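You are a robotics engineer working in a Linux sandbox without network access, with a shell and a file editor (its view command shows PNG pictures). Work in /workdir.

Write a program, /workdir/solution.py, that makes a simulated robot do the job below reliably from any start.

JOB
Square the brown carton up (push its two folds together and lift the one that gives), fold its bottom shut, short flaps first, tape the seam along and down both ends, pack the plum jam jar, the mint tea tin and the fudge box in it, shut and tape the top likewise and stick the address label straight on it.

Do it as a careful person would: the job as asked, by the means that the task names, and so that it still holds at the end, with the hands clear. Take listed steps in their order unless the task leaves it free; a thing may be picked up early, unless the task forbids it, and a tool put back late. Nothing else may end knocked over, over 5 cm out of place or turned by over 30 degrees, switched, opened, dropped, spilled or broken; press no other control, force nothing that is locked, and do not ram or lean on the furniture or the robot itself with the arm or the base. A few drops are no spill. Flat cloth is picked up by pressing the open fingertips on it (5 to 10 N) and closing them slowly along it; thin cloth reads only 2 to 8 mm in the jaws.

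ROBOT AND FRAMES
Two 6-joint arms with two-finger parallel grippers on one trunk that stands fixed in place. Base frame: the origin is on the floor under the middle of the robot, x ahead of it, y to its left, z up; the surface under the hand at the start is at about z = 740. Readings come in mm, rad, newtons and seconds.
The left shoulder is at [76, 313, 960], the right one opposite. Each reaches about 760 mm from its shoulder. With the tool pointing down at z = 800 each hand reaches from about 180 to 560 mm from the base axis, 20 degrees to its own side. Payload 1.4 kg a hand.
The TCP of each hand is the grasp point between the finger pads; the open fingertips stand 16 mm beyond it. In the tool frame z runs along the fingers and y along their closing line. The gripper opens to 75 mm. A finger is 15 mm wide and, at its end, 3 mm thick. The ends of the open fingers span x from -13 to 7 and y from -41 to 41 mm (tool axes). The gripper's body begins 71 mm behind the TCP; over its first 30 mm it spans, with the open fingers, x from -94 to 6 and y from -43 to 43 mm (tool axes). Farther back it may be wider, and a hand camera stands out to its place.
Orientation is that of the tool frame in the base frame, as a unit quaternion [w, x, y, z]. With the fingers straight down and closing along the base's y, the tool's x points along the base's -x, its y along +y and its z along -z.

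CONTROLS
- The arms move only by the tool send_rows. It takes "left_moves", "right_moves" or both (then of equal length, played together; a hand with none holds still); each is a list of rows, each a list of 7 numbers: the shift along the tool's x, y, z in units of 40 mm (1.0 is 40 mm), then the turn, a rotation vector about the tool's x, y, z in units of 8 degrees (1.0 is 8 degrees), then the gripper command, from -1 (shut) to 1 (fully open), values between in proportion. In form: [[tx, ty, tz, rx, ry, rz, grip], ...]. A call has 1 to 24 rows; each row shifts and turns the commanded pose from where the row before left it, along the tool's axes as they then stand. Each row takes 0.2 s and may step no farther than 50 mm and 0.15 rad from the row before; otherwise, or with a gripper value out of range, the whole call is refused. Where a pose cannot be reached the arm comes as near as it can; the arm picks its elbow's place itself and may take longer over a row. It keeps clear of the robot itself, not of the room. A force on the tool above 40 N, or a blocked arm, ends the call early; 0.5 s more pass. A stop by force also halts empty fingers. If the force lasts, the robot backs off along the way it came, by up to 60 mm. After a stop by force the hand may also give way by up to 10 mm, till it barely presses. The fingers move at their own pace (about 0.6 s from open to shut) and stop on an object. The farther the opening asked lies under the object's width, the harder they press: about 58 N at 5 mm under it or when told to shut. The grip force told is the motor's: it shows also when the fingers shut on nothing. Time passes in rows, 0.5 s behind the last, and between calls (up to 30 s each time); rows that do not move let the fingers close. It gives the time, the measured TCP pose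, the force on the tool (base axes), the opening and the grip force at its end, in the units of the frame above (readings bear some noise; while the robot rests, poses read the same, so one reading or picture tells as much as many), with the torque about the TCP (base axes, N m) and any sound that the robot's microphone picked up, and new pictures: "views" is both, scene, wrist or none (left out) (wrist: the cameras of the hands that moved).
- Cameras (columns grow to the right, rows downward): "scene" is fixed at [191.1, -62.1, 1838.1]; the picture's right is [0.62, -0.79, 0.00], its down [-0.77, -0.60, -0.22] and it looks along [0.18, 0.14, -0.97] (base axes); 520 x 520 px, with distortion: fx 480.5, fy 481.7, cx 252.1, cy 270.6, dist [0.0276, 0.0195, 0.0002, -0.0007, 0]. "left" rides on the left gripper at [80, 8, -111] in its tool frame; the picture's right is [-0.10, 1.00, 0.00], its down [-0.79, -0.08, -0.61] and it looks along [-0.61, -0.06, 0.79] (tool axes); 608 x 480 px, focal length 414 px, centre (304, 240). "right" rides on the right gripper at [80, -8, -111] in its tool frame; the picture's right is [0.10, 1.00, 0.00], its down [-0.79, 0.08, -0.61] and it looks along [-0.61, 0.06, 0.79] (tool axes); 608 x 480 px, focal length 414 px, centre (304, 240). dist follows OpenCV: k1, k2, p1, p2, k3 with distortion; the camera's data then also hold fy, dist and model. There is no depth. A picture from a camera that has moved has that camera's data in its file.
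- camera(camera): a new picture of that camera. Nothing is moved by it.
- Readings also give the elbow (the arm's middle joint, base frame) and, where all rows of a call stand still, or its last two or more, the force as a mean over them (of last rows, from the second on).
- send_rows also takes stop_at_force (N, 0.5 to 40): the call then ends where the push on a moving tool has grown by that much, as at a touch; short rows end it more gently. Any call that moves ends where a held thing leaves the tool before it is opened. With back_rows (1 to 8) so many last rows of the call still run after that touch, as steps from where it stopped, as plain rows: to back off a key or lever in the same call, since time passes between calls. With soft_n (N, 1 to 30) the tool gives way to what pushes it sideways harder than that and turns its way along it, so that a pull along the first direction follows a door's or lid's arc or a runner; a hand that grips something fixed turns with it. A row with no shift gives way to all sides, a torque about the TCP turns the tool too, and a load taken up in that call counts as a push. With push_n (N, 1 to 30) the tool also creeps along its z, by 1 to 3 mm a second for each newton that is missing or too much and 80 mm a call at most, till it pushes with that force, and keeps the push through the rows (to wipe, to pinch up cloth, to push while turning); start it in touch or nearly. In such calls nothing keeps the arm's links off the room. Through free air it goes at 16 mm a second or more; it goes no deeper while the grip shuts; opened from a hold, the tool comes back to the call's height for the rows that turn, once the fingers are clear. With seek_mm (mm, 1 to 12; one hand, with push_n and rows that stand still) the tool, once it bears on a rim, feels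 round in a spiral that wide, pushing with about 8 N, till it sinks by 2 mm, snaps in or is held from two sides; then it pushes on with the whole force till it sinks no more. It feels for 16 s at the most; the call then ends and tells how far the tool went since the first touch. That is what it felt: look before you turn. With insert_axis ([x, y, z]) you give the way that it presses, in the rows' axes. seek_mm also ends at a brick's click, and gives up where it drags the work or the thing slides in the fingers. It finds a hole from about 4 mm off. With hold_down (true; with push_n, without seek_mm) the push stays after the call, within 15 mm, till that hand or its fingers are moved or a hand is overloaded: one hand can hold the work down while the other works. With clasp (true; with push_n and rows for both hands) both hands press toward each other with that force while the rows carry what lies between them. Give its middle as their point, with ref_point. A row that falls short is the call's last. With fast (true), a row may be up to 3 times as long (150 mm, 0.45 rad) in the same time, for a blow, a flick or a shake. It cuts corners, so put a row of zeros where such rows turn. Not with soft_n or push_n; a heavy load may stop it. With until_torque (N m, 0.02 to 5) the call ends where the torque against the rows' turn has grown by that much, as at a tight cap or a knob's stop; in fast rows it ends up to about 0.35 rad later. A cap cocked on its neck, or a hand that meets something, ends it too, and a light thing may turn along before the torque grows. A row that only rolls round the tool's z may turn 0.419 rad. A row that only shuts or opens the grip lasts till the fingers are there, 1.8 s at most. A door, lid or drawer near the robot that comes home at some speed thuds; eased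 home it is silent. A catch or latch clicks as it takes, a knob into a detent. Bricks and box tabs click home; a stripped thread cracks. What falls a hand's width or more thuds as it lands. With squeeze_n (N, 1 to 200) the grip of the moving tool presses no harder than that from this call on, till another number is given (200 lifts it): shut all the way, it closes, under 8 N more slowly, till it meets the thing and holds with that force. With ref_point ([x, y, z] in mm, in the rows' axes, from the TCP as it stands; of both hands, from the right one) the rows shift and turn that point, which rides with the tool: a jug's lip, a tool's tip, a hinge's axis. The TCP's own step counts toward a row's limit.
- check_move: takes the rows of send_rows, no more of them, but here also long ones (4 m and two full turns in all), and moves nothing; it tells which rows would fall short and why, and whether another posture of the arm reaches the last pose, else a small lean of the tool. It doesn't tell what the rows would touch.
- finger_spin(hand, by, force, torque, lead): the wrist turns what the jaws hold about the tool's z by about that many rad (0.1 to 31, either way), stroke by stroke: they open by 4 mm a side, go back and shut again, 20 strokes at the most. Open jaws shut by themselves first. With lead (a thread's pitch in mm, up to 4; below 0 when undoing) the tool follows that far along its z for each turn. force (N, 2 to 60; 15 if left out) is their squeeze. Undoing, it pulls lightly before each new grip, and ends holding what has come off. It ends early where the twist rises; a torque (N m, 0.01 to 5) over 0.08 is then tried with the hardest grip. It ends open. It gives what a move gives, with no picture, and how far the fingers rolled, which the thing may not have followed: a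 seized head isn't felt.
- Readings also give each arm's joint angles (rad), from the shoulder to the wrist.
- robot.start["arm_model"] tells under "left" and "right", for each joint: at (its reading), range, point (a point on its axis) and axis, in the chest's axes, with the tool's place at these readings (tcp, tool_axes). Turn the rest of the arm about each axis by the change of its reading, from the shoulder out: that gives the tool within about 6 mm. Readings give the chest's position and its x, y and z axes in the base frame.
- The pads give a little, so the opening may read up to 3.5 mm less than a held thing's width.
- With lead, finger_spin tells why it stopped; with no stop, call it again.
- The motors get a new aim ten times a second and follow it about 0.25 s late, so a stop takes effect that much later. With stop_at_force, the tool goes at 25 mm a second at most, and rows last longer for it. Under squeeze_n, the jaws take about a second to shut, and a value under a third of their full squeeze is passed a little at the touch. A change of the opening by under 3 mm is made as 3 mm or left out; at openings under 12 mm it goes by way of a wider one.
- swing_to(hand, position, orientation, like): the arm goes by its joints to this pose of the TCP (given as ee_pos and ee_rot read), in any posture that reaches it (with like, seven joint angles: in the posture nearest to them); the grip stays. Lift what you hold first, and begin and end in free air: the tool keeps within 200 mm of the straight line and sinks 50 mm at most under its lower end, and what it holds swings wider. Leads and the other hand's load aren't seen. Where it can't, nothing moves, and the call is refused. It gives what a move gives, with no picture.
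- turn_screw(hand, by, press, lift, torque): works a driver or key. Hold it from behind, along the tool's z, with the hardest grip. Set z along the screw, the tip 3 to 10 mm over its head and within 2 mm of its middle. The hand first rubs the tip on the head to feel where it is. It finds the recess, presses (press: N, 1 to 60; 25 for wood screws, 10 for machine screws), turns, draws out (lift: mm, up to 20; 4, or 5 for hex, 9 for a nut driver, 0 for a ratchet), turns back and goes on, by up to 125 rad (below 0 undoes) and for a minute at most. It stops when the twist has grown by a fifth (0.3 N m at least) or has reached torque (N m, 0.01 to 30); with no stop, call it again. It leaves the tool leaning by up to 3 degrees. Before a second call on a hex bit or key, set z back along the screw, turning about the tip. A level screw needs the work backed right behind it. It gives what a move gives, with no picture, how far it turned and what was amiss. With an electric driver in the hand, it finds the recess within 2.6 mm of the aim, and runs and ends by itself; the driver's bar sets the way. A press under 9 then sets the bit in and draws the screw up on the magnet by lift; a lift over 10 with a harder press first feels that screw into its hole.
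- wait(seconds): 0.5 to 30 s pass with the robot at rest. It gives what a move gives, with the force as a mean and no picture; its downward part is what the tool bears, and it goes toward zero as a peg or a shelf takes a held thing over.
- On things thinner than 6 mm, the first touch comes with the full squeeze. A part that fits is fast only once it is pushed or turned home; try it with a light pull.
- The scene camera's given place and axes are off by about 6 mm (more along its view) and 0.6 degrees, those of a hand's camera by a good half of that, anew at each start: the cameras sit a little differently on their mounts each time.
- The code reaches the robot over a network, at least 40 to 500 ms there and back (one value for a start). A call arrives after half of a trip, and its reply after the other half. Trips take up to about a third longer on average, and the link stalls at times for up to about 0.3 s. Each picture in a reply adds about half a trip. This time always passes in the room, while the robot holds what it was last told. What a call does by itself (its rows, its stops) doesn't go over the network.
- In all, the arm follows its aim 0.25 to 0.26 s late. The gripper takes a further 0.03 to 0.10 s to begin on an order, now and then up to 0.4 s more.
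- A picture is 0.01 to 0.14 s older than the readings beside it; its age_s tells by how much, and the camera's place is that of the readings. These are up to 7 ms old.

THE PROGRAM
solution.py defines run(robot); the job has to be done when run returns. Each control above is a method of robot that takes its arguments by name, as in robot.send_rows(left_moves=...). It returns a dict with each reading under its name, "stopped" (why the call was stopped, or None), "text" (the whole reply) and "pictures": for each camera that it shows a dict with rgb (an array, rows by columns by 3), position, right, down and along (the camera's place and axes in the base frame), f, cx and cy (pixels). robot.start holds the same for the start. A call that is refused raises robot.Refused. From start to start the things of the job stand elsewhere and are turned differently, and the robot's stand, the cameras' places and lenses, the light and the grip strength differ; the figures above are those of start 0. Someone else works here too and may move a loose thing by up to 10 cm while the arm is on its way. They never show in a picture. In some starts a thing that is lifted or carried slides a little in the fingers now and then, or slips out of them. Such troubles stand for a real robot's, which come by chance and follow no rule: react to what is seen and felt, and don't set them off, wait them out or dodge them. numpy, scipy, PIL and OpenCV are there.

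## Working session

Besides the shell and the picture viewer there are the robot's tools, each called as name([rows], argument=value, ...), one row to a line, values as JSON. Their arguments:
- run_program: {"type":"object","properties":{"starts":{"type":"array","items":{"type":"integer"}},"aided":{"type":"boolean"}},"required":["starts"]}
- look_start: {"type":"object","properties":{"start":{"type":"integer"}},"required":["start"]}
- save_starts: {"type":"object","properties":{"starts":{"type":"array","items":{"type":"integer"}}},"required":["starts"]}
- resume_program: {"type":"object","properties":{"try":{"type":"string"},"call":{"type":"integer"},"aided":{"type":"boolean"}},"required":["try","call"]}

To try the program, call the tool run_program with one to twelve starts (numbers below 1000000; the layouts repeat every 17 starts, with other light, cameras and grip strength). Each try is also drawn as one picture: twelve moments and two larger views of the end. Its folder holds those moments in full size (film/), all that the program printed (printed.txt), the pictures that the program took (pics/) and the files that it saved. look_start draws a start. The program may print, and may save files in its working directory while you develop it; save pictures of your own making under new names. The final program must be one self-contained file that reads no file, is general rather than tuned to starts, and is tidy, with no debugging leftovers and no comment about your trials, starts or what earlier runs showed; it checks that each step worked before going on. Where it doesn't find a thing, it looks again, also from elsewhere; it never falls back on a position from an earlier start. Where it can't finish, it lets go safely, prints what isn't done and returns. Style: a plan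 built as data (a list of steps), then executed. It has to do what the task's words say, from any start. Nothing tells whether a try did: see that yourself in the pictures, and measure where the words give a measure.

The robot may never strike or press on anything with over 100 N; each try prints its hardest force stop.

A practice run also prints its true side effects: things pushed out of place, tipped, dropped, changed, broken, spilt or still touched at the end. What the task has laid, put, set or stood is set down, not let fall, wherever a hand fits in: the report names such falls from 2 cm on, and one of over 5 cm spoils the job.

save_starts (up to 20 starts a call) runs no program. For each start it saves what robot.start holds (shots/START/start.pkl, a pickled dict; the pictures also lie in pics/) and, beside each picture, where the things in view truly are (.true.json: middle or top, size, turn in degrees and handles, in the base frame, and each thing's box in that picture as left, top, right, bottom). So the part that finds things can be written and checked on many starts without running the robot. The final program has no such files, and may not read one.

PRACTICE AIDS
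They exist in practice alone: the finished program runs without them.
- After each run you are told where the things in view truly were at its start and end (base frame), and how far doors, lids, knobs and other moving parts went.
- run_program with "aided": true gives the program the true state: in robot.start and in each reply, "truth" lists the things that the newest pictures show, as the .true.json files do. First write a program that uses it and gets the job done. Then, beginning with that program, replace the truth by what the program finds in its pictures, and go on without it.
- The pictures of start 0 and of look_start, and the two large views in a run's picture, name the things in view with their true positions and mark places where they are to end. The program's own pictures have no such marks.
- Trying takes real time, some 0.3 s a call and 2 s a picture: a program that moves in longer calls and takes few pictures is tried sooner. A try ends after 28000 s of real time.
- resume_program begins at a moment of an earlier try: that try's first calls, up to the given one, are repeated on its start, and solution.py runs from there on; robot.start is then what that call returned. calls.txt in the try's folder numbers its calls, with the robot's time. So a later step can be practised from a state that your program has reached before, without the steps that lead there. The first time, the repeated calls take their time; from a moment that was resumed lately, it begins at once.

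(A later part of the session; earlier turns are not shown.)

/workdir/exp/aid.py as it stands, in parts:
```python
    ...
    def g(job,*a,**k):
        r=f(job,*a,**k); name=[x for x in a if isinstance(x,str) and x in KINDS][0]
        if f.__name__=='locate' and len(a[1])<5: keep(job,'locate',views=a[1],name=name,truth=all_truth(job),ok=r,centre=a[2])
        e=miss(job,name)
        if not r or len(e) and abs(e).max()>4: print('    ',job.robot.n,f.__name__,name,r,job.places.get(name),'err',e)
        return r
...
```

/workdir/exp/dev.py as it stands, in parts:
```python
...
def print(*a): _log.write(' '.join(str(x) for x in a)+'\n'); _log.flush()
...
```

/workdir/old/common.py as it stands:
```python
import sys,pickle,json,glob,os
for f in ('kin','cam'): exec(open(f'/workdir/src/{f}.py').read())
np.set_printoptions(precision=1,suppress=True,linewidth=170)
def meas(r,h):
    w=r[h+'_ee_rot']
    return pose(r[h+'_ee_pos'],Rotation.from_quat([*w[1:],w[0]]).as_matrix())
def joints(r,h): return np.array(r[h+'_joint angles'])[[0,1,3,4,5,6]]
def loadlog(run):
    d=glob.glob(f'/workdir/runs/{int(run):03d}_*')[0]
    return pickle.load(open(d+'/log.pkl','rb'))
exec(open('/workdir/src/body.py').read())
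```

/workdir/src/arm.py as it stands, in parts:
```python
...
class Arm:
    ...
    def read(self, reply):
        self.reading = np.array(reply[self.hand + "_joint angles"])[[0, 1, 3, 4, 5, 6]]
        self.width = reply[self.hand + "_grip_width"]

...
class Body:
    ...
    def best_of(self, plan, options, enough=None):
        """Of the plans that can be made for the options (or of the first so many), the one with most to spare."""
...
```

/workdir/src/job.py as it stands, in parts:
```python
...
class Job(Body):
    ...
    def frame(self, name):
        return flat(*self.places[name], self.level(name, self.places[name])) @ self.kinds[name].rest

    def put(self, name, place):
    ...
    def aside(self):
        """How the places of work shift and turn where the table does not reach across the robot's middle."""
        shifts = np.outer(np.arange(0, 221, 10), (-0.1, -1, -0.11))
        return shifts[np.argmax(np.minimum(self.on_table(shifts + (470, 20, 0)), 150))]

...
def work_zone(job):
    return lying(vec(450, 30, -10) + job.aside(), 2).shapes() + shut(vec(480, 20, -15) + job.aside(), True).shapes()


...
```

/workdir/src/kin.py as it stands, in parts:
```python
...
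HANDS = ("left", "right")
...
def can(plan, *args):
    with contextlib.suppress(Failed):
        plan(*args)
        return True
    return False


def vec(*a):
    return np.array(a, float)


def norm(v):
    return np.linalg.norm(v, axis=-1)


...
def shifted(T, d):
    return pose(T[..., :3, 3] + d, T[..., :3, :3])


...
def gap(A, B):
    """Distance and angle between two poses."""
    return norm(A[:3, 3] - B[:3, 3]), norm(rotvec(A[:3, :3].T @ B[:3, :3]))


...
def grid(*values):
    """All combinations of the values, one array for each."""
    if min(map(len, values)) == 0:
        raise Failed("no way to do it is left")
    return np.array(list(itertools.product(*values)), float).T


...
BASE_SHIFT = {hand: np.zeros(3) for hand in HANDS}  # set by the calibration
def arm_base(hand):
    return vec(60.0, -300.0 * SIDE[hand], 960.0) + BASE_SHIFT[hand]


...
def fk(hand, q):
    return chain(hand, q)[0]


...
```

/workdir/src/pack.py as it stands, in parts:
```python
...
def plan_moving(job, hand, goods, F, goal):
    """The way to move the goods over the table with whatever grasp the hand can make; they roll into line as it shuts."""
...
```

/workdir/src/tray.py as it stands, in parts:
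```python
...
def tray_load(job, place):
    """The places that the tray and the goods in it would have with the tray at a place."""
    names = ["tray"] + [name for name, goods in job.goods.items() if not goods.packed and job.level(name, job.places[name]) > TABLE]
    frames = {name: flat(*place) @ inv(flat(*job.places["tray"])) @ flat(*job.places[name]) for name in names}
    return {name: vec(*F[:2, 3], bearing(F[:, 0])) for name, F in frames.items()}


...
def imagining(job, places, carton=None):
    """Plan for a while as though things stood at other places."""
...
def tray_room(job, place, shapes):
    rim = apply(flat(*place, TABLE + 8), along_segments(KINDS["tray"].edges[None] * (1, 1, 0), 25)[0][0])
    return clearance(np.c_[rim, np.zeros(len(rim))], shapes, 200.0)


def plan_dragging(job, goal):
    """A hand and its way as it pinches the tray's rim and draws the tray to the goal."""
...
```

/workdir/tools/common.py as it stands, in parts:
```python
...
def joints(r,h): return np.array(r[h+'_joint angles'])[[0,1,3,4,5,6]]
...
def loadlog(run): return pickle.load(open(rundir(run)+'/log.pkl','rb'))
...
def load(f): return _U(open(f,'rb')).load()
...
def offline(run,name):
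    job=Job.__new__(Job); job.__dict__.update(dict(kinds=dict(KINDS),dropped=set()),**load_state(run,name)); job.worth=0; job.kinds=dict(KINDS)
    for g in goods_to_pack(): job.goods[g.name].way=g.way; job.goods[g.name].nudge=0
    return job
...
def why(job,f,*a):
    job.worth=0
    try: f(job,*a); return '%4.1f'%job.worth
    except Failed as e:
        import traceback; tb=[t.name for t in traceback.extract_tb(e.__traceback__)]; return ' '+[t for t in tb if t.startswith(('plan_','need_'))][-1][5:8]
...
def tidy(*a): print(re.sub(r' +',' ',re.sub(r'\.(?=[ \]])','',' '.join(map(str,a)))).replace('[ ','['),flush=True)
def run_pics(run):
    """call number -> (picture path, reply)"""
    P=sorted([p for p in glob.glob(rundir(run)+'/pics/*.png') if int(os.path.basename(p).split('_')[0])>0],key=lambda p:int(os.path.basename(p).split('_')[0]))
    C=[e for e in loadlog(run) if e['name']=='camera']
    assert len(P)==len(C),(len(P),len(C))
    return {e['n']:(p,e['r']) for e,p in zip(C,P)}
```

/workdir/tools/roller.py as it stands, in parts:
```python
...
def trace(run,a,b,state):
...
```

```bash
cd /workdir && cat > /tmp/a.py <<'E'
exec(open('tools/common.py').read())
import glob,re
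np.set_printoptions(precision=2)
L=loadlog('109_251')
for e in L:
    if e['n'] in(341,342):
        h='left'; q=joints(e['r'],h); o=e['order'][h][0]
        print(e['n'],q,o,o-q,gap(fk(h,q),fk(h,o)),fk(h,q)[:3,2]); print(e['r']['text'][:900])
out=[]
for d in sorted(glob.glob('runs/10[3-9]_*')):
    try: L=pickle.load(open(d+'/log.pkl','rb'))
    except Exception as e: continue
    tr={int(l.split()[0]):l for l in open(d+'/trace.txt')}
    for e in L:
        if e['r'].get('stopped') and 'blocked' in e['r']['stopped']: print(d,e['n'],tr[e['n']].split()[1],e['r']['stopped'][:90])
        if 'order' in e and 'brace' in tr[e['n']]:
            h='left'; q=joints(e['r'],h); o=e['order'][h][0]; g=gap(fk(h,q),fk(h,o))
            out.append((round(g[0]),round(g[1]),d[5:],e['n'],str(o-q)))
for o in sorted(out)[-12:]: print(o)
print(len(out),np.percentile([o[0] for o in out],[10,50,90]))
E
python3 /tmp/a.py; grep -h "blocked" runs/*/out.txt | sed 's/STOP [0-9]* stopped in row [0-9]*//' | cut -c1-100 | sort | uniq -c | sort -rn | head
```

```text
341 [ 0.64  0.92  0.94  0.45  0.81 -0.42] [ 0.65  0.93  0.96  0.44  0.8  -0.41] [ 0.    0.01  0.02 -0.01 -0.01  0.  ] (np.float64(12.38464334424159), np.float64(1.1630832805646232)) [ 0.01 -0.87 -0.49]
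time_s: 821.8
left_ee_pos: [484.7, -145.7, 937.9]
left_ee_rot: [0.332, 0.559, 0.658, -0.381]
left_contact_force: [2.7, -0.7, 1.5]
left_moment: [0.05, -0.02, -0.01]
left_grip_width: 0.0
left_grip_force: 41.9
left_joint angles: [0.642, 0.922, 0.0, 0.939, 0.454, 0.808, -0.417]
left_elbow: [244.0, 162.0, 1120.2]
right_ee_pos: [319.7, -23.4, 1061.7]
right_ee_rot: [0.628, -0.586, 0.512, -0.018]
right_contact_force: [1.0, -0.9, 4.0]
right_moment: [-0.43, -0.34, 0.04]
right_grip_width: 21.9
right_grip_force: 59.0
right_joint angles: [0.965, -0.442, 0.0, 2.489, -0.262, 1.709, -0.853]
right_elbow: [7.1, -376.1, 1198.9]
left joints allow a turn about the tool's z of: [1.571, -2.443]
chest position: [0.2, -0.1, 960.0]
chest axes: [[1.0, 0.0, 0.0], [0.0, 1.0, 0.0], [0.0, 0.0, 1.0]]
342 [ 0.64  0.92  0.95  0.45  0.78 -0.41] [ 0.65  1.03  1.02  0.65  0.91 -0.42] [ 0.    0.11  0.07  0.2   0.12 -0.  ] (np.float64(130.4457767316267), np.float64(23.09907007724698)) [-0.01 -0.88 -0.48]
time_s: 827.0
left_ee_pos: [480.0, -146.9, 939.3]
left_ee_rot: [0.329, 0.56, 0.652, -0.391]
left_contact_force: [0.7, 0.8, 0.6]
left_moment: [-0.07, -0.05, -0.06]
left_grip_width: 0.0
left_grip_force: 42.1
left_joint angles: [0.644, 0.916, 0.0, 0.949, 0.449, 0.784, -0.414]
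left_elbow: [243.1, 162.0, 1121.0]
right_ee_pos: [319.9, -24.0, 1061.5]
right_ee_rot: [0.628, -0.587, 0.511, -0.02]
right_contact_force: [0.7, 0.1, -0.3]
right_moment: [0.05, -0.12, 0.02]
right_grip_width: 21.9
right_grip_force: 58.6
right_joint angles: [0.965, -0.442, 0.0, 2.489, -0.262, 1.71, -0.855]
right_elbow: [7.1, -376.1, 1198.9]
left joints allow a turn about the tool's z of: [1.571, -2.443]
chest position: [0.2, -0.1, 960.0]
chest axes: [[1.0, 0.0, 0.0], [0.0, 1.0, 0.0], [0.0, 0.0, 1.0]]
stops so far: 1
stopped in row 20 (left hand): the arm was blocked (hand on something outside); the commanded pose is now th
runs/106_start224 563 press_flap:1743 stopped in row 3 (right hand): the arm was blocked (hand on something outside); the comman
runs/109_start251 342 brace:1972 stopped in row 20 (left hand): the arm was blocked (hand on something outside); the comman
(95, 15, '109_start234', 718, '[ 0.    0.1   0.05  0.09  0.16 -0.04]')
(96, 15, '109_start234', 793, '[ 0.    0.1   0.05  0.07  0.17 -0.05]')
(96, 17, '109_start234', 709, '[ 0.    0.09  0.06  0.14 -0.04 -0.01]')
(96, 18, '105_start205', 323, '[ 0.    0.1   0.06  0.14  0.07 -0.  ]')
(96, 18, '109_start251', 333, '[-0.    0.08  0.07  0.15 -0.03  0.  ]')
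(97, 18, '106_start231', 636, '[0.01 0.1  0.06 0.15 0.06 0.01]')
(97, 18, '109_start234', 331, '[ 0.    0.08  0.07  0.16 -0.02  0.  ]')
(98, 19, '105_start218', 656, '[0.   0.09 0.06 0.16 0.06 0.  ]')
(100, 18, '109_start249', 690, '[ 0.    0.09  0.07  0.16 -0.01 -0.01]')
(109, 19, '109_start234', 340, '[ 0.    0.1   0.06  0.17  0.12 -0.03]')
(114, 19, '109_start249', 699, '[ 0.    0.11  0.05  0.15  0.12 -0.01]')
(130, 23, '109_start251', 342, '[ 0.    0.11  0.07  0.2   0.12 -0.  ]')
141 [56. 79. 93.]
      3    (left hand): the arm was blocked (hand on something outside); the commanded pose is now the measu
      2    (right hand): the arm was blocked (hand on something outside); the commanded pose is now the meas
      2    (left hand): the arm was blocked (arm near the other arm); the commanded pose is now the measured
      1 trouble as I tape the bottom: stopped in row 20 (left hand): the arm was blocked (hand on something 
      1 trouble as I set the carton square: stopped in row 24 (left hand): the arm was blocked; the commande
      1 trouble as I set the carton square: stopped in row 18 (left hand): the arm was blocked (arm near the
      1 trouble as I fold the top's far short flap: stopped in row 3 (right hand): the arm was blocked (hand
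      1 <run_path>.Failed: stopped in row 9 (left hand): the arm was blocked (hand on something outside); th
      1 <run_path>.Failed: stopped in row 23 (left hand): the arm was blocked (hand on something outside); t
      1 <run_path>.Failed: stopped in row 14 (right hand): the arm was blocked; the commanded pose is now th
```

```bash
cd /workdir && ls runs/109_start232/*.pkl; cat runs/109_start232/out.txt | cut -c1-150 | head -30; sed -n 60,200p tools/common.py; cat tools/top.py | head -40
```

```text
runs/109_start232/log.pkl
runs/109_start232/state_1.pkl
runs/109_start232/state_2.pkl
-- 0 look round
== mark 1 call 52 t 92.9 real 101
-- 1 find the things
     52 locate tray True [ 596.9 -120.2  -81.9] err [-0.1 -4.2  0.1]
     52 locate feeder True [  53.2 -492.6  -51.5] err [ 1.3 -8.5  0.5]
     52 locate gun True [-168.4 -529.2  -45.2] err [ -1.4 -12.2   0.8]
     61 [ 236 -263 746] y-90 sh2 [0 0 0 0] | err 8 1° sh-0 fl[0 0 0 0]
== mark 2 call 61 t 141.4 real 198
-- 2 make room for the work
trouble as I make room for the work: no room or reach for the hands
     72 locate tray True [ 601.  -119.2  -82.2] err [ 4.  -3.2 -0.2]
-- 2 make room for the work
trouble as I make room for the work: no room or reach for the hands
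-- 2 make room for the work
trouble as I make room for the work: no room or reach for the hands
-- 2 make room for the work
trouble as I make room for the work: no room or reach for the hands
-- 2 make room for the work
trouble as I make room for the work: no room or reach for the hands
-- 2 make room for the work
     117 locate tray True [ 601.2 -119.   -82.3] err [ 4.2 -3.  -0.3]
trouble as I make room for the work: no room or reach for the hands
-- 2 make room for the work
trouble as I make room for the work: no room or reach for the hands
GAVE UP no room or reach for the hands
LEFT OFF make room for the work no room or reach for the hands
    e=t['blue tape gun']; P['gun']=vec(*e['handles'][0][:2],e['yaw'])
    return P
def job85(s):
    f=f'/tmp/job85_{s}.pkl'; d=survey85(s); job=Job.__new__(Job); job.__dict__.update(d); job.worth=0; job.kinds=dict(KINDS); job.dropped=set(); job.places={}; job.taping_places={}; job.goods={g.name:g for g in goods_to_pack()}; job.gun_in_hand=inv(TAPING_GRASP)
    if not os.path.exists(f):
        V=d['views']; pickle.dump(dict(table=KINDS['table'].refine(V,KINDS['table'].search(V+[d['scene']],(550,-150),400)[0])[0],leaflet=leaflet_place(d['points'],V)),open(f,'wb'))
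    P=pickle.load(open(f,'rb')); P.update(true_places(d['t0'])); job.put('tray',P['tray'])
    for n,p in P.items(): job.put(n,p)
    del job.things['unexplored']; job.expect(lying(P['carton'],2)); return job
def why(job,f,*a):
    job.worth=0
    try: f(job,*a); return '%4.1f'%job.worth
    except Failed as e:
        import traceback; tb=[t.name for t in traceback.extract_tb(e.__traceback__)]; return ' '+[t for t in tb if t.startswith(('plan_','need_'))][-1][5:8]
def layout(s,name='2'):
    for f in sorted(glob.glob(f'/workdir/runs/*_start*/state_{name}.pkl'),reverse=True):
        r,st=re.search(r'runs/(\d+)_start(\d+)',f).groups()
        if int(st)%17==s and int(r)>=91: job=offline(f'{r}_{st}',name); job.tag=f'{r}_{st}'; return job
    job=job85(s); job.tag=f'85_{s}'; return job
def tidy(*a): print(re.sub(r' +',' ',re.sub(r'\.(?=[ \]])','',' '.join(map(str,a)))).replace('[ ','['),flush=True)
def run_pics(run):
    """call number -> (picture path, reply)"""
    P=sorted([p for p in glob.glob(rundir(run)+'/pics/*.png') if int(os.path.basename(p).split('_')[0])>0],key=lambda p:int(os.path.basename(p).split('_')[0]))
    C=[e for e in loadlog(run) if e['name']=='camera']
    assert len(P)==len(C),(len(P),len(C))
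    return {e['n']:(p,e['r']) for e,p in zip(C,P)}
def top(job,extra=(),S=0.62):
    im=np.full((760,760,3),255,np.uint8)
    def px(p): p=np.asarray(p,float); return np.int32(np.c_[250-p[:,1]*S,560-p[:,0]*S])
    for v in range(-1000,1001,100):
        for a in ([(v,-1000),(v,1000)],[(-1000,v),(1000,v)]): cv2.polylines(im,[px(a)],False,(225,225,225) if v else (170,170,170))
    cv2.polylines(im,[px(job.table)],True,(0,140,0),2)
    def box(b,c):
        cv2.polylines(im,[cv2.convexHull(px(apply(b.T,grid((-1,1),(-1,1),(-1,1)).T*b.half)))],True,c,1)
    for b in TRUNK:
        if hasattr(b,'half'): box(b,(0,0,0))
    for n,L in list(job.things.items())+[('x',extra)]:
        for b in L:
            if n=='table': continue
            if hasattr(b,'half'): box(b,(0,0,255) if n=='x' else (30,90,160) if n=='carton' else (200,0,0))
            elif hasattr(b,'balls'):
                for q in b.balls: cv2.circle(im,tuple(int(k) for k in px([q[:2]])[0]),int(q[3]*S),(200,0,0))
    for h in HANDS: cv2.circle(im,tuple(int(k) for k in px([arm_base(h)[:2]])[0]),6,(0,0,0),-1)
    return im
```

```bash
cd /workdir && cat > /tmp/a.py <<'E'
exec(open('tools/common.py').read())
from PIL import Image
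ims=[]
for r in ('109_232','109_234'):
    job=offline(r,'2'); zone=work_zone(job)
    print(job.places, job.aside())
    ims.append(top(job,zone)[50:760,100:760])
    places = job.places["tray"] + grid(range(-100, 221, 20), range(-300, 301, 25), (-30, 0, 30)).T
    places = sorted(places, key=lambda place: min(norm((place - arm_base(hand))[:2]) for hand in HANDS))
    P=[p for p in places if tray_room(job,p,zone)>45]
    c=collections.Counter()
    for p in P:
        job.worth=0
        try: plan_dragging(job,p); c['ok']+=1; print(p,round(job.worth,1))
        except Failed as e: c[str(e)]+=1
        if c['ok']>5: break
    print(c)
cv2.imwrite('/tmp/v.png',np.hstack(ims))
E
time python3 /tmp/a.py
```

```text
{'table': array([ 330.4, -429.4,  -48.2]), 'leaflet': array([ 391.6, -599.8,  -50.9]), 'tray': array([ 596.9, -120.2,  -81.9]), 'feeder': array([  53.2, -492.6,  -51.5]), 'gun': array([-168.4, -529.2,  -45.2]), 'carton': array([ 261.9, -191.9,  -20.3]), 'fudge box': array([ 642.5, -108.8,  -79.6]), 'plum jam jar': array([ 565.8, -175. ,   -0. ]), 'mint tea tin': array([550.1, -71.3,  -0. ])} [ -12.  -120.   -13.2]Traceback (most recent call last):
  File "/tmp/a.py", line 7, in <module>
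    ims.append(top(job,zone)[50:760,100:760])
               ^^^
NameError: name 'top' is not defined

real	0m0.733s
user	0m0.689s
sys	0m0.071s
```

```bash
cd /workdir && sed -i "1a exec(open('tools/top.py').read())" /tmp/a.py; time python3 /tmp/a.py
```

```text
{'table': array([ 330.4, -429.4,  -48.2]), 'leaflet': array([ 391.6, -599.8,  -50.9]), 'tray': array([ 596.9, -120.2,  -81.9]), 'feeder': array([  53.2, -492.6,  -51.5]), 'gun': array([-168.4, -529.2,  -45.2]), 'carton': array([ 261.9, -191.9,  -20.3]), 'fudge box': array([ 642.5, -108.8,  -79.6]), 'plum jam jar': array([ 565.8, -175. ,   -0. ]), 'mint tea tin': array([550.1, -71.3,  -0. ])} [ -12.  -120.   -13.2]
[ 636.9 -320.2 -111.9] -2.4
[ 636.9 -345.2 -111.9] -2.4
[ 636.9 -370.2  -51.9] -3.1
[ 636.9 -395.2  -51.9] -3.1
[ 656.9 -295.2 -111.9] -2.4
[ 656.9 -320.2 -111.9] -2.4
Counter({"too near the table's edge": 46, 'no room for the tray': 15, 'ok': 6})
{'table': array([ 291.5, -486.4,  -45.5]), 'leaflet': array([ 404.3, -606.2,  -39.7]), 'tray': array([ 539.2, -120.3,  -49.2]), 'feeder': array([  17.5, -519.8,  -44.9]), 'gun': array([-173.6, -570.8,  -51.4]), 'carton': array([ 244. , -189.9,  -39.8]), 'fudge box': array([ 503.7, -149.6,  -47.2]), 'plum jam jar': array([531.3, -53. ,  -0. ]), 'mint tea tin': array([ 601.2, -131.5,    0. ])} [ -16.  -160.   -17.6]
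[ 639.2 -370.3  -49.2] -1.1
[ 639.2 -395.3  -79.2] -1.1
[ 639.2 -395.3  -49.2] -1.1
[ 659.2 -345.3  -49.2] -1.1
[ 659.2 -370.3  -79.2] -1.2
[ 659.2 -370.3  -49.2] -1.1
Counter({"too near the table's edge": 125, 'no room for the tray': 8, 'ok': 6, 'no room or reach for the hands': 2})
real	0m4.190s
user	0m3.801s
sys	0m0.047s
```

View /tmp/v.png

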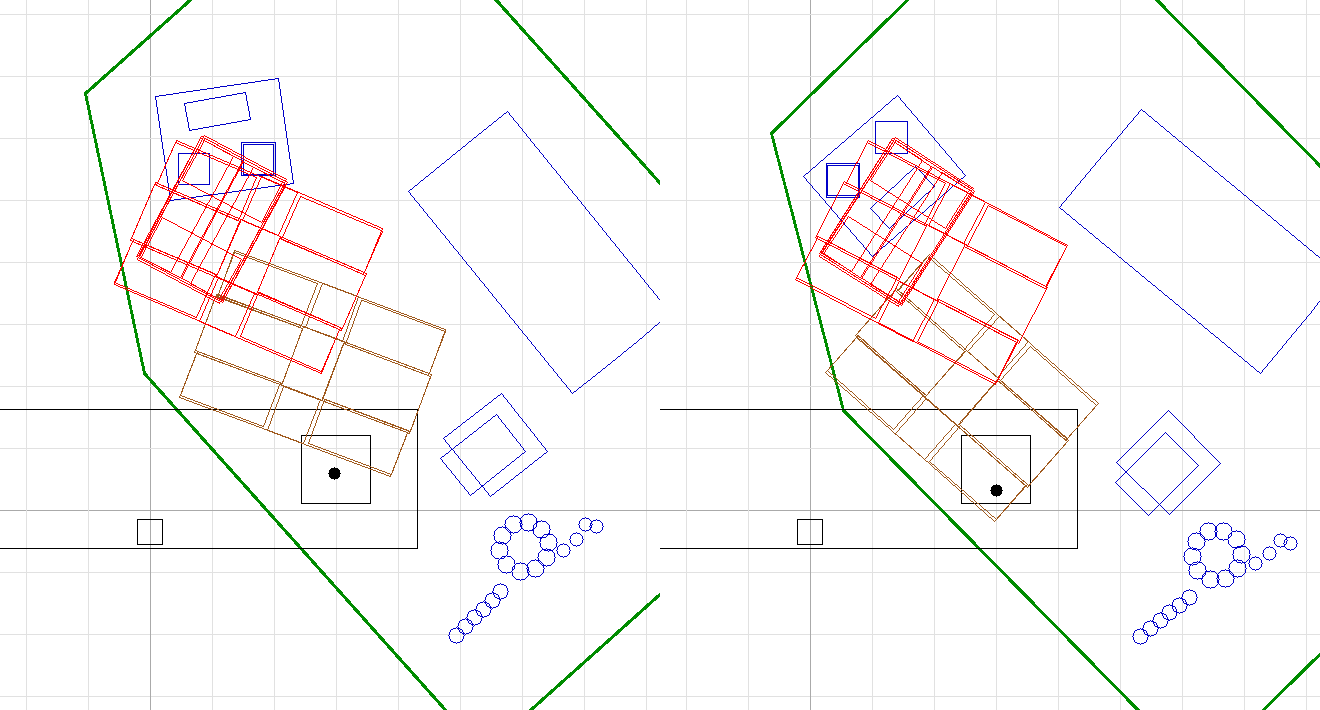

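```bash
cd /workdir && cat src/pack.py | sed -n 1,110p; cat src/find.py | sed -n 85,151p
```

```text
# ---------------------------------------------------------------- packing

FUDGE, JAR, TIN = "fudge box", "plum jam jar", "mint tea tin"
FLOOR = TABLE + 8
# Ways down into the carton: the height over the floor, how far ahead of the spot, and how far tipped back.
# The hand barely fits, and its camera has to pass the near flap's edge with room to spare.
LENGTHWISE_IN = np.array([(205, 36, 13), (125, 38, 13), (69, 42, 21), (39, 42, 26), (21, 22, 11), (0, 0, 0)])
INTO_CORNER = np.array([(205, -12, 0), (150, -12, 0), (100, -8, 0), (55, 0, 0), (25, 0, 0), (0, 0, 0)])


class Goods:
    """A thing to pack; its frame is in the middle of its foot. Its spot leaves the near flap room to swing in."""

    def __init__(self, name, size, squeeze, weight, spot, way, grips):
        self.name, self.size, self.squeeze, self.weight = name, vec(*size), squeeze, weight
        self.spot, self.way, self.round = vec(*spot), way, size[0] == size[1]
        self.grasps = [pose((along, 0, size[2] - depth), down(0, lean)) @ pose(-TOE) for lean, along, depth in grips]
        self.opening, self.taken_at, self.grasp, self.packed, self.nudge = size[1] + 19, None, None, False, 0.0

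    def in_place(self, carton):
        return carton.T @ pose((*self.spot, FLOOR - carton.T[2, 3]))

    def shape(self, T):
        return (Cylinder if self.round else Box)(T @ pose(self.size[2] / 2 * Z), self.size)

    def balls(self):
        x, y, height = self.size / 2 - 8
        rim = circle(y, 0, 8) if self.round else grid(np.linspace(-x, x, 4), (-y, y), (0,)).T
        return np.c_[np.vstack([rim, rim + (2 * height + 8) * Z]), np.full(2 * len(rim), 8)]


def goods_to_pack():
    slanting = [(lean, 0, 24) for lean in range(45, 61, 5)]
    return [Goods(FUDGE, (100, 45, 40), 22, 1.6, (0, 0), LENGTHWISE_IN, ((15, 20, 28), (20, 28, 28), (24, 34, 28))),
            Goods(JAR, (54, 54, 68), 35, 2.4, (81, 44), INTO_CORNER, slanting),
            Goods(TIN, (51, 51, 70), 22, 1.2, (82, -40), INTO_CORNER, slanting)]


def picking(grasps):
    """Hand poses before a grasp, at it and with the thing lifted."""
    return np.stack([shifted(grasps @ pose(-25 * Z), 35 * Z), grasps, shifted(grasps, 40 * Z)], -3)


def plan_pick(job, hand, goods, F, grasp):
    heading, = grid(range(0, 360, 10) if goods.round else (0, 180))
    paths = picking(F @ turned(rz(heading)) @ grasp)
    return job.best(hand, paths, goods.opening, want=20, but=("arm", goods.name), touching=("table", "tray"))


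def plan_put_in(job, hand, goods, carton, grasp):
    """The hand's way down into the carton, leaning away from the wall that the spot is next to."""
    heights, ahead, tipped = goods.way.T
    aside = np.sign(goods.spot[1])
    yaw, tilt, shift, pitch = grid(range(0, 17, 4), range(4, 15, 2), (0,), (-5, 0, 5)) if aside else grid((0,), (0,), range(-4, 7, 2), range(-6, 7, 3))
    spots = np.c_[goods.spot[0] + ahead, goods.spot[1] * np.interp(heights, (55, 150), (1, 0.85)), heights + FLOOR - carton.T[2, 3]]
    spots = spots + np.c_[shift, 0 * shift, np.hypot(goods.size[0] * sin(pitch), goods.size[1] * sin(tilt)) / 2][:, None]
    paths = carton.T @ pose(spots, (rz(aside * yaw) @ rx(aside * tilt) @ ry(pitch))[:, None] @ ry(-tipped)) @ grasp
    inside = [Box(b.T, 2 * b.half - (0, 4, 0)) for b in carton.shapes()] + [g.shape(g.in_place(carton)) for g in job.goods.values() if g.packed]
    return job.best(hand, paths, goods.size[1] + 7, tilt / 20 + yaw / 80 + abs(shift) / 20 + abs(pitch) / 12, want=9,
                    but=("arm", "carton", goods.name), avoid=[inside] * len(heights), load=NOTHING)


def plan_packing(job, goods, F):
    """A hand and a grasp with which the goods can be picked up from F and go into the carton."""
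    def plan(hand, grasp):
        plan_pick(job, hand, goods, F, grasp)
        plan_put_in(job, hand, goods, job.carton, grasp)
        return hand, grasp

    return job.best_of(plan, itertools.product(HANDS, goods.grasps))


def plan_moving(job, hand, goods, F, goal):
    """The way to move the goods over the table with whatever grasp the hand can make; they roll into line as it shuts."""
    if clearance(placed(goal, goods.balls()), job.shapes(("table", goods.name))) < 12:
        raise Failed(f"no room for the {goods.name}")
    job.need_table(*apply(goal, rectangle(*goods.size[:2])))
    headings = range(0, 360, 30 if goods.round else 180)
    lean, heading, flip, roll, twist, along = grid(range(-50, 61, 10), headings, headings,
                                                   *[(0,)] * 3 if goods.round else (range(-12, 13, 6), (-14, 0, 14), range(-24, 25, 12)))
    at = turned(rz(heading)) @ pose(np.outer(along, X) + (goods.size[2] - 22) * Z)
    hold = turned(down(0, lean)) @ pose(-TOE)
    paths = np.hstack([picking(F @ at @ turned(rz(twist) @ rx(roll)) @ hold), picking(goal @ turned(rz(flip)) @ at @ hold)[:, ::-1]])
    return job.best(hand, paths, goods.opening, abs(lean) / 100 + abs(roll) / 16 + abs(twist) / 28 + abs(along) / 60, want=20,
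                    but=("arm", goods.name), touching=("table", "tray"))


def pick_up(job, hand, goods, plan):
    arm = job.arms[hand]
    job.park(OTHER[hand])
    path = approach(job, hand, goods.name, goods.opening, plan)
    job.ease(**{hand: path[1]})
    job.grasp(hand, goods.size[1] - 10, goods.size[1] + 9, goods.name, path[0], goods.squeeze)
    F = job.frame(goods.name)
    heading = bearing(inv(F) @ path[1, :, 1]) - 90
    F = F @ turned(rz(heading if goods.round else 180 * round(heading / 180)))
    goods.taken_at, goods.grasp = F, inv(F) @ path[1]
    arm.load, arm.weight = placed(inv(goods.grasp), goods.balls()), (goods.weight, apply(inv(goods.grasp), goods.size[2] / 2 * Z))
    job.move(step=12, hold=1, **{hand: path[2]})
    return path


def plan_setting_ready(job, goods):
    """A hand, and a place on the table to which it can move the goods and from which they can be packed."""
    def plan(hand, place):
        plan_moving(job, hand, goods, job.frame(goods.name), flat(*place, TABLE))
        plan_packing(job, goods, flat(*place, TABLE))
        return hand, place

    def refine(self, views, place, level=TABLE, spread=7.0):
        """The place near the given one where the edges fit best, and how well."""
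        def frames(x):
            return flat(*x.T) @ self.rest

        start = vec(*place, level)
        edges = self.outline(apply(inv(frames(start)), [v.T[:3, 3] for v in views[-2:]]))
        turn = 0.6 * spread if len(self.yaws) > 1 else 1e-3
        x, score = fit_outline(views, lambda x: carried(frames(x), edges), start, (spread, spread, turn, 1.5),
                               lambda x: self.shapes(frames(x)), rounds=10, tries=120)
        return x[:3], score


def blot(colour, polygon, rim=1.5):
    """A patch of a colour that does not go on round it."""
    middle = polygon.mean(0)
    return [(colour, polygon, 1 + 1 / (rim**2 - 1)), (colour, middle + rim * (polygon - middle), -1 - 1 / (rim**2 - 1))]


def cuboid(a, b, low, high, centre=(0, 0, 0)):
    foot, top = rectangle(a, b, low) + centre, rectangle(a, b, high) + centre
    return np.vstack([loop(foot), loop(top), np.stack([foot, top], 1)])


def round_kind(colour, rims, drums):
    """A thing with a lid of that colour, from its rims (radius, height), the top one first, and its drums (radius, low, high)."""
    return Kind((0,), blot(colour, circle(*rims[0]) + 3 * Z, 1.7), [loop(circle(*rim)) for rim in rims],
                [(pose((low + high) / 2 * Z), (2 * radius, 2 * radius, high - low)) for radius, low, high in drums], Cylinder)


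TABLE_OUTLINE = np.array([(-400, 210, 0), (-170, 610, 0), (425, 610, 0), (425, -610, 0), (-400, -610, 0)], float)
LEAFLET_FACE = pose(132 * Z, ry(27))
HANDLE, HUB, TAPE_ROLL = rectangle(128, 23, 42) + 5 * X, circle(37.6, 54) + ROLL, circle(54.5, 54, 26) + ROLL
LABEL_OUTLINE = rectangle(*LABEL, 75) + LABEL[0] / 2 * X
FLAT_CARTON = rectangle(2 * FLAP_END, LONG + SHORT + 2 * BOARD, 10) - SHORT / 2 * Y
KINDS = {
    "table": Kind(range(-60, 31, 3), [(GREEN, TABLE_OUTLINE, 5), (GREEN, TABLE_OUTLINE * vec(1.2, 1.15, 1), -4)], [loop(TABLE_OUTLINE)[[0, 1, 4]]]),
    "leaflet": Kind(range(-90, 90), [], [loop(apply(LEAFLET_FACE @ turned(ry(90)), rectangle(297, 420)))],
                    [(LEAFLET_FACE @ pose(42 * X), (80, 420, 297))]),
    "tray": Kind(range(-90, 90, 6), blot(PINK, rectangle(200, 170, 8), 1.3), [loop(rectangle(198, 168, 12))],
                 [(pose(6 * Z), (200, 170, 12))]),
    "feeder": Kind(range(-75, 46, 5), blot(WHITE, LABEL_OUTLINE, 1.35) + [(SLATE, rectangle(120, 120, 75) + 84 * X, 1)],
                   [loop(LABEL_OUTLINE)], [(pose((83, 0, 37)), (118, 120, 74))]),
    "gun": Kind(range(-90, 135, 5), [(BLUE, HANDLE, 0.6), (BLUE, HUB, 0.6), (BLUE, TAPE_ROLL, -0.3), (ORANGE, TAPE_ROLL, 0.4)],
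                [loop(HANDLE), loop(HUB), loop(TAPE_ROLL), loop(circle(12, 54, 10) + ROLLER)]),
    "carton": Kind(range(-75, 46, 3), blot(BROWN, FLAT_CARTON, 1.25) + blot(SHADED, FLAT_CARTON, 1.25), [loop(FLAT_CARTON)]),
    FUDGE: Kind(range(-90, 90, 6), blot(YELLOW, rectangle(100, 45, 43)), [cuboid(100, 45, 0, 40)], [(pose(20 * Z), (100, 45, 40))]),
    JAR: round_kind(GOLD, ((24.5, 68), (24.5, 57), (27, 1)), ((27, 0, 50), (24.5, 56, 68))),
    TIN: round_kind(MINT, ((25.5, 70), (25.5, 57), (25.5, 53), (25.5, 0)), ((25.5, 0, 70),)),
}
JAR_BODY = rectangle(54, 46, 42) - 6 * X
FALLEN = {JAR: KINDS[JAR].fallen([(PLUM, JAR_BODY, 2), (CREAM, JAR_BODY, 0.6), (GOLD, rectangle(12, 42, 42) + 28 * X, 0.4)]),
          TIN: KINDS[TIN].fallen(blot(MINT, rectangle(70, 46, 42)))}


def leaflet_place(points, views):
    """The leaflet's stand is the one slanting plane on which many of the pictures' shared points lie."""
    points = points[(points[:, 2] > TABLE + 85) & (points[:, 2] < TABLE + 270) & (norm(points[:, :2]) < 1100)]
    yaws = np.arange(-80.0, 41)
    local = np.einsum("nj,kji->kni", points - (TABLE + LEAFLET_FACE[2, 3]) * Z, rz(yaws) @ LEAFLET_FACE[:3, :3])
    counts = np.array([np.histogram(depths, np.arange(200, 1100, 6))[0] for depths in local[..., 0]])
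    if counts.max() < 15:
        raise Failed("the leaflet is not in sight")
    k, n = np.unravel_index(counts.argmax(), counts.shape)
    depth = 203 + 6 * n
    across = np.percentile(local[k, abs(local[k, :, 0] - depth) < 7, 1], (2, 98)).mean()
    return KINDS["leaflet"].refine(views, vec(*(rz(yaws[k]) @ vec(depth / cos(27), across, 0))[:2], yaws[k]), spread=12)[0]
```

```bash
cd /workdir && cat > /tmp/a.py <<'E'
exec(open('tools/common.py').read())
job=offline('109_232','2'); zone=work_zone(job)
print({h:(BASE_SHIFT[h],np.degrees(job.arms[h].offset)) for h in HANDS})
for tr in ([596.9,-120.2,-81.9],[601,-119,-82.2]):
    job.put('tray',vec(*tr))
    places = job.places["tray"] + grid(range(-100, 221, 20), range(-300, 301, 25), (-30, 0, 30)).T
    places = sorted(places, key=lambda place: min(norm((place - arm_base(hand))[:2]) for hand in HANDS))
    P=[p for p in places if tray_room(job,p,zone)>45]
    c=collections.Counter()
    for p in P[:250]:
        job.worth=0
        try:
            h,path=plan_dragging(job,p); c['ok']+=1; o=f'{p} {h} {job.worth:.1f} {path[1][:3,3]} {path[1][:3,2]}'
            with imagining(job,tray_load(job,p)):
                for goods in job.goods.values():
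                    F=job.frame(goods.name)
                    o+=' '+why(job,lambda job:job.best_of(lambda hand: plan_moving(job, hand, goods, F, shifted(F, 90 * Z)), zip(HANDS), 1)) if can(lambda:job.best_of(lambda hand: plan_moving(job, hand, goods, F, shifted(F, 90 * Z)), zip(HANDS), 1)) else ' X'
            tidy(o)
        except Failed as e: c[str(e)]+=1
        if c['ok']>9: break
    print(c)
E
time python3 /tmp/a.py
```

```text
{'left': (array([ 3.5, -1. , -1.9]), array([0.3, 0. , 0. , 0.6, 1.8, 1. ])), 'right': (array([-1.6,  1.8,  8.7]), array([ 0.6,  0. ,  0.2, -0.5,  1.5, -3.1]))}
[636.9 -320.2 -111.9] right -2.4 [657.7 -210.5 760.1] [0.6 0.1 -0.8] X -0.3 -0.4
[636.9 -345.2 -111.9] right -2.4 [657.7 -210.5 760.1] [0.6 0.1 -0.8] X -0.3 -0.3
[636.9 -370.2 -51.9] right -3.1 [630 -16.5 760.1] [0.6 0.1 -0.8] -2.2 -1.1 -0.3
[636.9 -395.2 -51.9] right -3.1 [630 -16.5 760.1] [0.6 0.1 -0.8] -2.2 -1.8 -0.3
[656.9 -295.2 -111.9] right -2.4 [657.7 -210.5 760.1] [0.6 0.1 -0.8] X -0.3 -0.4
[656.9 -320.2 -111.9] right -2.4 [657.7 -210.5 760.1] [0.6 0.1 -0.8] X -0.3 -0.4
[656.9 -345.2 -111.9] right -2.4 [657.7 -210.5 760.1] [0.6 0.1 -0.8] X -0.3 -0.4
[656.9 -345.2 -81.9] right -3.1 [630 -16.5 760.1] [0.6 0.1 -0.8] X -0.4 -0.3
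[656.9 -345.2 -51.9] right -3.1 [630 -16.5 760.1] [0.6 0.1 -0.8] -2.6 -0.4 -0.3
[656.9 -370.2 -81.9] right -3.1 [630 -16.5 760.1] [0.6 0.1 -0.8] X -0.5 -0.3
Counter({"too near the table's edge": 46, 'no room for the tray': 15, 'ok': 10, 'no room or reach for the hands': 1})
[641 -319 -112.2] right -1.9 [661.3 -209.7 760.1] [0.6 0.1 -0.8] X -0.3 -0.4
[641 -344 -112.2] right -1.9 [661.3 -209.7 760.1] [0.6 0.1 -0.8] X -0.3 -0.3
[661 -294 -112.2] right -1.9 [661.3 -209.7 760.1] [0.6 0.1 -0.8] X -0.3 -0.4
[661 -319 -112.2] right -1.9 [661.3 -209.7 760.1] [0.6 0.1 -0.8] X -0.3 -0.4
[661 -344 -112.2] right -1.9 [661.3 -209.7 760.1] [0.6 0.1 -0.8] X -0.3 -0.4
[681 -294 -112.2] right -2.2 [661.3 -209.7 760.1] [0.6 0.1 -0.8] X -0.3 -0.4
[681 -319 -112.2] right -2.4 [661.3 -209.7 760.1] [0.6 0.1 -0.8] X -0.4 -0.4
[681 -269 -112.2] right -2.1 [661.3 -209.7 760.1] [0.6 0.1 -0.8] X -0.3 -0.4
[681 -244 -112.2] right -2.0 [661.3 -209.7 760.1] [0.6 0.1 -0.8] X -0.3 -0.5
Counter({"too near the table's edge": 113, 'no room or reach for the hands': 112, 'no room for the tray': 16, 'ok': 9})
real	0m10.263s
user	0m8.879s
sys	0m0.141s
```

```bash
cd /workdir && for s in 249 234 251; do grep -A8 "^-- 2 " runs/109_start$s/out.txt | cut -c1-150; grep "drag_tray\|feel_down\|release" runs/109_start$s/trace.txt | head -6; done; sed -n 110,178p src/pack.py; cat src/see.py
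```

```text
-- 2 make room for the work
     69 see_near tray True [ 604.  -112.3  -82.2] err [ 7.   3.7 -0.2]
     felt 10.2
== mark 3 call 87 t 174.4 real 250
-- 3 draw the flat carton within reach
     101 [ 417 -171 746] y-90 sh2 [0 0 0 0]
== mark 4 call 101 t 216.0 real 303
-- 4 lift the fold that gives
     felt 3.9 6.1
70 feel_down:821 t146 r [639.2 -8.2 784.6] F[ 0.2 -0.1 -0.7] w22
71 feel_down:821 t147 r [640.3 -9.5 764.9] F[-0.2 -0.1 0.2] w22
72 feel_down:821 t148 r [646.8 -4.4 762.2] F[ 0.1 -0.2 -1.2] w22
73 feel_down:822 t151 r [642.9 -6.7 750.2] F[ 1. 0.2 -4.2] w22
74 drag_tray:2476 t153 r [645.5 -7.1 753.3] F[-0. 0. -0.2] w22
77 drag_tray:2478 t162 r [ 659.6 -159.2 751.8] F[ 0.1 -3.8 0.6] w3
-- 2 make room for the work
     67 see_near tray True [ 539.8 -116.5  -49. ] err [ 0.8  4.5 -0. ]
     felt 8.6
== mark 3 call 85 t 176.7 real 261
-- 3 draw the flat carton within reach
     100 [ 412 -194 746] y-90 sh2 [0 0 0 0]
== mark 4 call 100 t 221.8 real 321
-- 4 lift the fold that gives
     felt 5.8 4.4
68 feel_down:821 t149 r [438.6 -77.3 782.6] F[ 0.2 0.1 -0.4] w22
69 feel_down:821 t150 r [437.5 -74.5 766.6] F[ 0.3 -0. -0.3] w22
70 feel_down:821 t151 r [439.7 -74.1 754.3] F[-0.2 -0.1 -0.1] w22
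71 feel_down:822 t153 r [438. -74.7 748.6] F[ 0.9 0.7 -5.2] w22
72 drag_tray:2476 t155 r [439.6 -73.9 749.9] F[ 0.2 0.2 -0.4] w22
75 drag_tray:2478 t164 r [ 512.9 -212.4 749.1] F[ 1.1 -3. 0.7] w2
-- 2 make room for the work
     67 see_near tray True [ 542.5 -115.2  -49.2] err [ 3.5  5.8 -0.2]
     felt 9.3
     85 locate tray True [ 658.1 -322.9  -45.6] err [ 4.1 -0.9 -0.6]
== mark 3 call 85 t 180.8 real 256
-- 3 draw the flat carton within reach
     100 [ 410 -195 746] y-90 sh2 [0 0 0 0] | err 4 0° sh0 fl[0 0 0 0]
== mark 4 call 100 t 228.7 real 319
-- 4 lift the fold that gives
68 feel_down:821 t152 r [440.5 -75.7 783.1] F[ 0.4 0.3 -0.8] w21
69 feel_down:821 t153 r [441.8 -73.8 765.9] F[ 0.3 0.3 -0.2] w21
70 feel_down:821 t154 r [442.7 -72.2 755. ] F[-0.3 -0.3 -0.3] w21
71 feel_down:822 t156 r [440.4 -74.1 749.3] F[ 0.9 0.8 -5.5] w21
72 drag_tray:2476 t158 r [444.1 -71.8 753.5] F[ 0.7 0.5 -1.6] w21
75 drag_tray:2478 t166 r [ 517.8 -208.3 751.9] F[ 1.4 -3.3 -0.1] w2

    options = []
    for hand in HANDS:
        spots = grid(range(300, 561, 25), -SIDE[hand] * np.arange(100, 451, 25), (0,) if goods.round else range(-60, 61, 20)).T
        frames = flat(*spots.T, TABLE)
        free = clearance(placed(frames, goods.balls()), job.shapes(("table", goods.name)), 100.0)
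        ease = np.minimum(margin(ik(hand, frames @ goods.grasps[0])), 0.4) + free / 150
        best = [k for k in np.argsort(-ease) if job.on_table(spots[[k]]) > 65][:60]
        if any(can(plan_moving, job, hand, goods, job.frame(goods.name), F) for F in frames[best[::12]]):
            options += [(hand, spot) for spot in spots[best]]
    return job.best_of(plan, options, 4)


def set_down(job, hand, goods, path, place):
    job.travel(hand, path[0])
    job.ease(**{hand: shifted(path[1], 8 * Z)})
    job.move(step=6, hold=1, **{hand: shifted(path[1], -3 * Z)})
    job.put(goods.name, place)
    job.release(hand, goods.opening, path[2])


def set_back(job, hand, goods):
    set_down(job, hand, goods, picking(goods.taken_at @ goods.grasp)[::-1], job.places[goods.name])


def set_ready(job, goods):
    """Set the goods down where they can be taken as the carton needs it."""
    hand, place = plan_setting_ready(job, goods)
    path = pick_up(job, hand, goods, lambda: plan_moving(job, hand, goods, job.frame(goods.name), flat(*place, TABLE)))
    job.kinds[goods.name] = KINDS[goods.name]
    set_down(job, hand, goods, path[3:], place)


def put_in(job, hand, goods):
    arm = job.arms[hand]
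    job.travel(hand, plan_put_in(job, hand, goods, job.carton, goods.grasp)[0])
    see_goods_in_hand(job, hand, goods)
    path = plan_put_in(job, hand, goods, job.carton, goods.grasp)
    job.ease(**{hand: path[1]})
    home = shifted(path[-1], 0.22 * (path[-1] - path[-2])[:3, 3])
    for k, (T, slack) in enumerate(zip([*path[2:-1], home], (10, 10, 10, 20))):
        job.move(step=8, hold=1, **{hand: shifted(T, goods.nudge * job.carton.T[:3, :2] @ np.sign(goods.spot))})
        if arm.pose[2, 3] - T[2, 3] > slack:
            job.move(step=12, **{hand: path[k + 1::-1]})
            goods.nudge = (goods.nudge + 4) % 12  # the next try hugs the corner more, or less again
            raise Failed(f"the {goods.name} met something on its way into the carton")
    goods.packed = True
    job.release(hand, goods.size[1] + 7, *path[-2::-1])


def take_goods(job, goods):
    find(job, goods.name)
    if not can(plan_packing, job, goods, job.frame(goods.name)):
        for other in job.goods.values():
            if other is not goods and not other.packed and not can(plan_setting_ready, job, goods):
                set_ready(job, other)
        set_ready(job, goods)
        find(job, goods.name)
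    hand, grasp = plan_packing(job, goods, job.frame(goods.name))
    pick_up(job, hand, goods, lambda: plan_pick(job, hand, goods, job.frame(goods.name), grasp))


def pack(job, name):
    goods, hand = job.goods[name], job.holder(name)
    if hand and not can(plan_put_in, job, hand, goods, job.carton, goods.grasp):
        set_back(job, hand, goods)
    if not job.holder(name):
        take_goods(job, goods)
    put_in(job, job.holder(name), goods)

# ---------------------------------------------------------------- looking for things

SURE = {"tray": 0.17, "feeder": 0.6, "gun": 0.38, "carton": 0.4, FUDGE: 0.27, JAR: 0.33, TIN: 0.3}  # least fit of the colours
CLEAR = 0.21  # least fit of the edges
MOVED = 140.0
TABLE_SPOTS = [(-230, -400), (-280, 40), (-100, 330), (-120, -250), (-300, -300), (-80, -500), (-50, 100), (80, 400), (-230, 270)]


def locate(job, name, views, centre, reach):
    """Note the thing's place if the pictures show it; a round one that was dropped may lie on its side."""
    options = []
    for kind, turn in [(KINDS[name], 0)] + [(FALLEN[name], turn) for turn in (0, 180) if name in job.dropped and name in FALLEN]:
        for place, fit in kind.search(views, centre, reach, job.table):
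            if fit > SURE[name]:
                place, score = kind.refine([v for v in views if v.hand], place + (0, 0, turn), job.level(name, place))
                options += [(score * fit, kind, place)] * bool(score > CLEAR)
    if options:
        _, job.kinds[name], place = max(options, key=lambda option: option[0])
        job.put(name, place)
    return bool(options)


def look_for(job, name):
    """Go over the table with the hands' cameras till the thing shows."""
    views = [job.look("scene")]
    for spot in apply(job.frame("table"), np.c_[TABLE_SPOTS, np.zeros(len(TABLE_SPOTS))]):
        hand = HANDS[int(spot[1] < 0)]
        with contextlib.suppress(Failed):
            job.park(OTHER[hand])
            views.append(job.look_at(hand, spot, 370, dip=65))
            if locate(job, name, views, job.places["table"], 620):
                return
    raise Failed(f"the {name} is not to be found")


def find(job, name):
    """Look afresh at a thing, from two sides."""
    hand = HANDS[int(job.places[name][1] < 0)]
    job.park(OTHER[hand])
    low, high = KINDS[name].edges.min((0, 1)), KINDS[name].edges.max((0, 1))
    target = apply(job.frame(name), (low + high) / 2)
    yaw, size = bearing(target - arm_base(hand)), norm(high - low)
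    views = [job.look_at(hand, target - size / 8 * rz(yaw + turn) @ X, 270 + size / 3, yaw + turn, 62) for turn in (-30, 30)]
    if not locate(job, name, views + [job.look("scene")], job.places[name], MOVED):
        look_for(job, name)


def approach(job, hand, name, opening, plan):
    """Go to the start of the planned way to a thing; gives the way once the thing is seen to be where it leads."""
    path = plan()
    for _ in range(3):
        job.travel(hand, path[0], opening)
        before = job.frame(name)
        if not see_near(job, hand, name):
            find(job, name)
        elif gap(before, job.frame(name))[0] < 8:
            return job.frame(name) @ inv(before) @ path
        path = plan()
    raise Failed(f"the {name} does not stay in its place")


def see_near(job, hand, name):
    place, score = job.kinds[name].refine([job.look(hand)], job.places[name], job.level(name, job.places[name]), 3)
    if score > 0.25:
        job.put(name, place)
    return score > 0.25


def scene_error(job, view):
    """How the scene's camera truly sits, from the things that the hands' cameras have placed."""
    edges = np.vstack([apply(job.frame(name), KINDS[name].edges) for name in job.places])

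    def error(x):
        return pose(view.T[:3, 3] + x[..., :3], from_rotvec(x[..., 3:])) @ pose(-view.T[:3, 3])

    covers = job.shapes(("table", "label", "gun"))
    return error(fit_outline([view], lambda x: carried(inv(error(x)), edges), np.zeros(6), vec(5, 5, 7, 0.6, 0.6, 0.6), lambda x: covers, 20)[0])


def find_things(job):
    hands = [v for v in job.views if v.hand]
    job.put("table", KINDS["table"].refine(hands, KINDS["table"].search(job.views, (550, -150), 400)[0][0])[0])
    job.put("leaflet", leaflet_place(job.points, hands))
    names = ("tray", "feeder", "gun", "carton", FUDGE, JAR, TIN)
    for name in [n for n in names if not locate(job, n, job.views, job.places["table"], 620)]:
        look_for(job, name)
    del job.things["unexplored"]
    job.scene_error = scene_error(job, job.views.pop())
    job.seen = lying(job.places["carton"], 2)
    job.expect(job.seen)
    see_carton(job)
```

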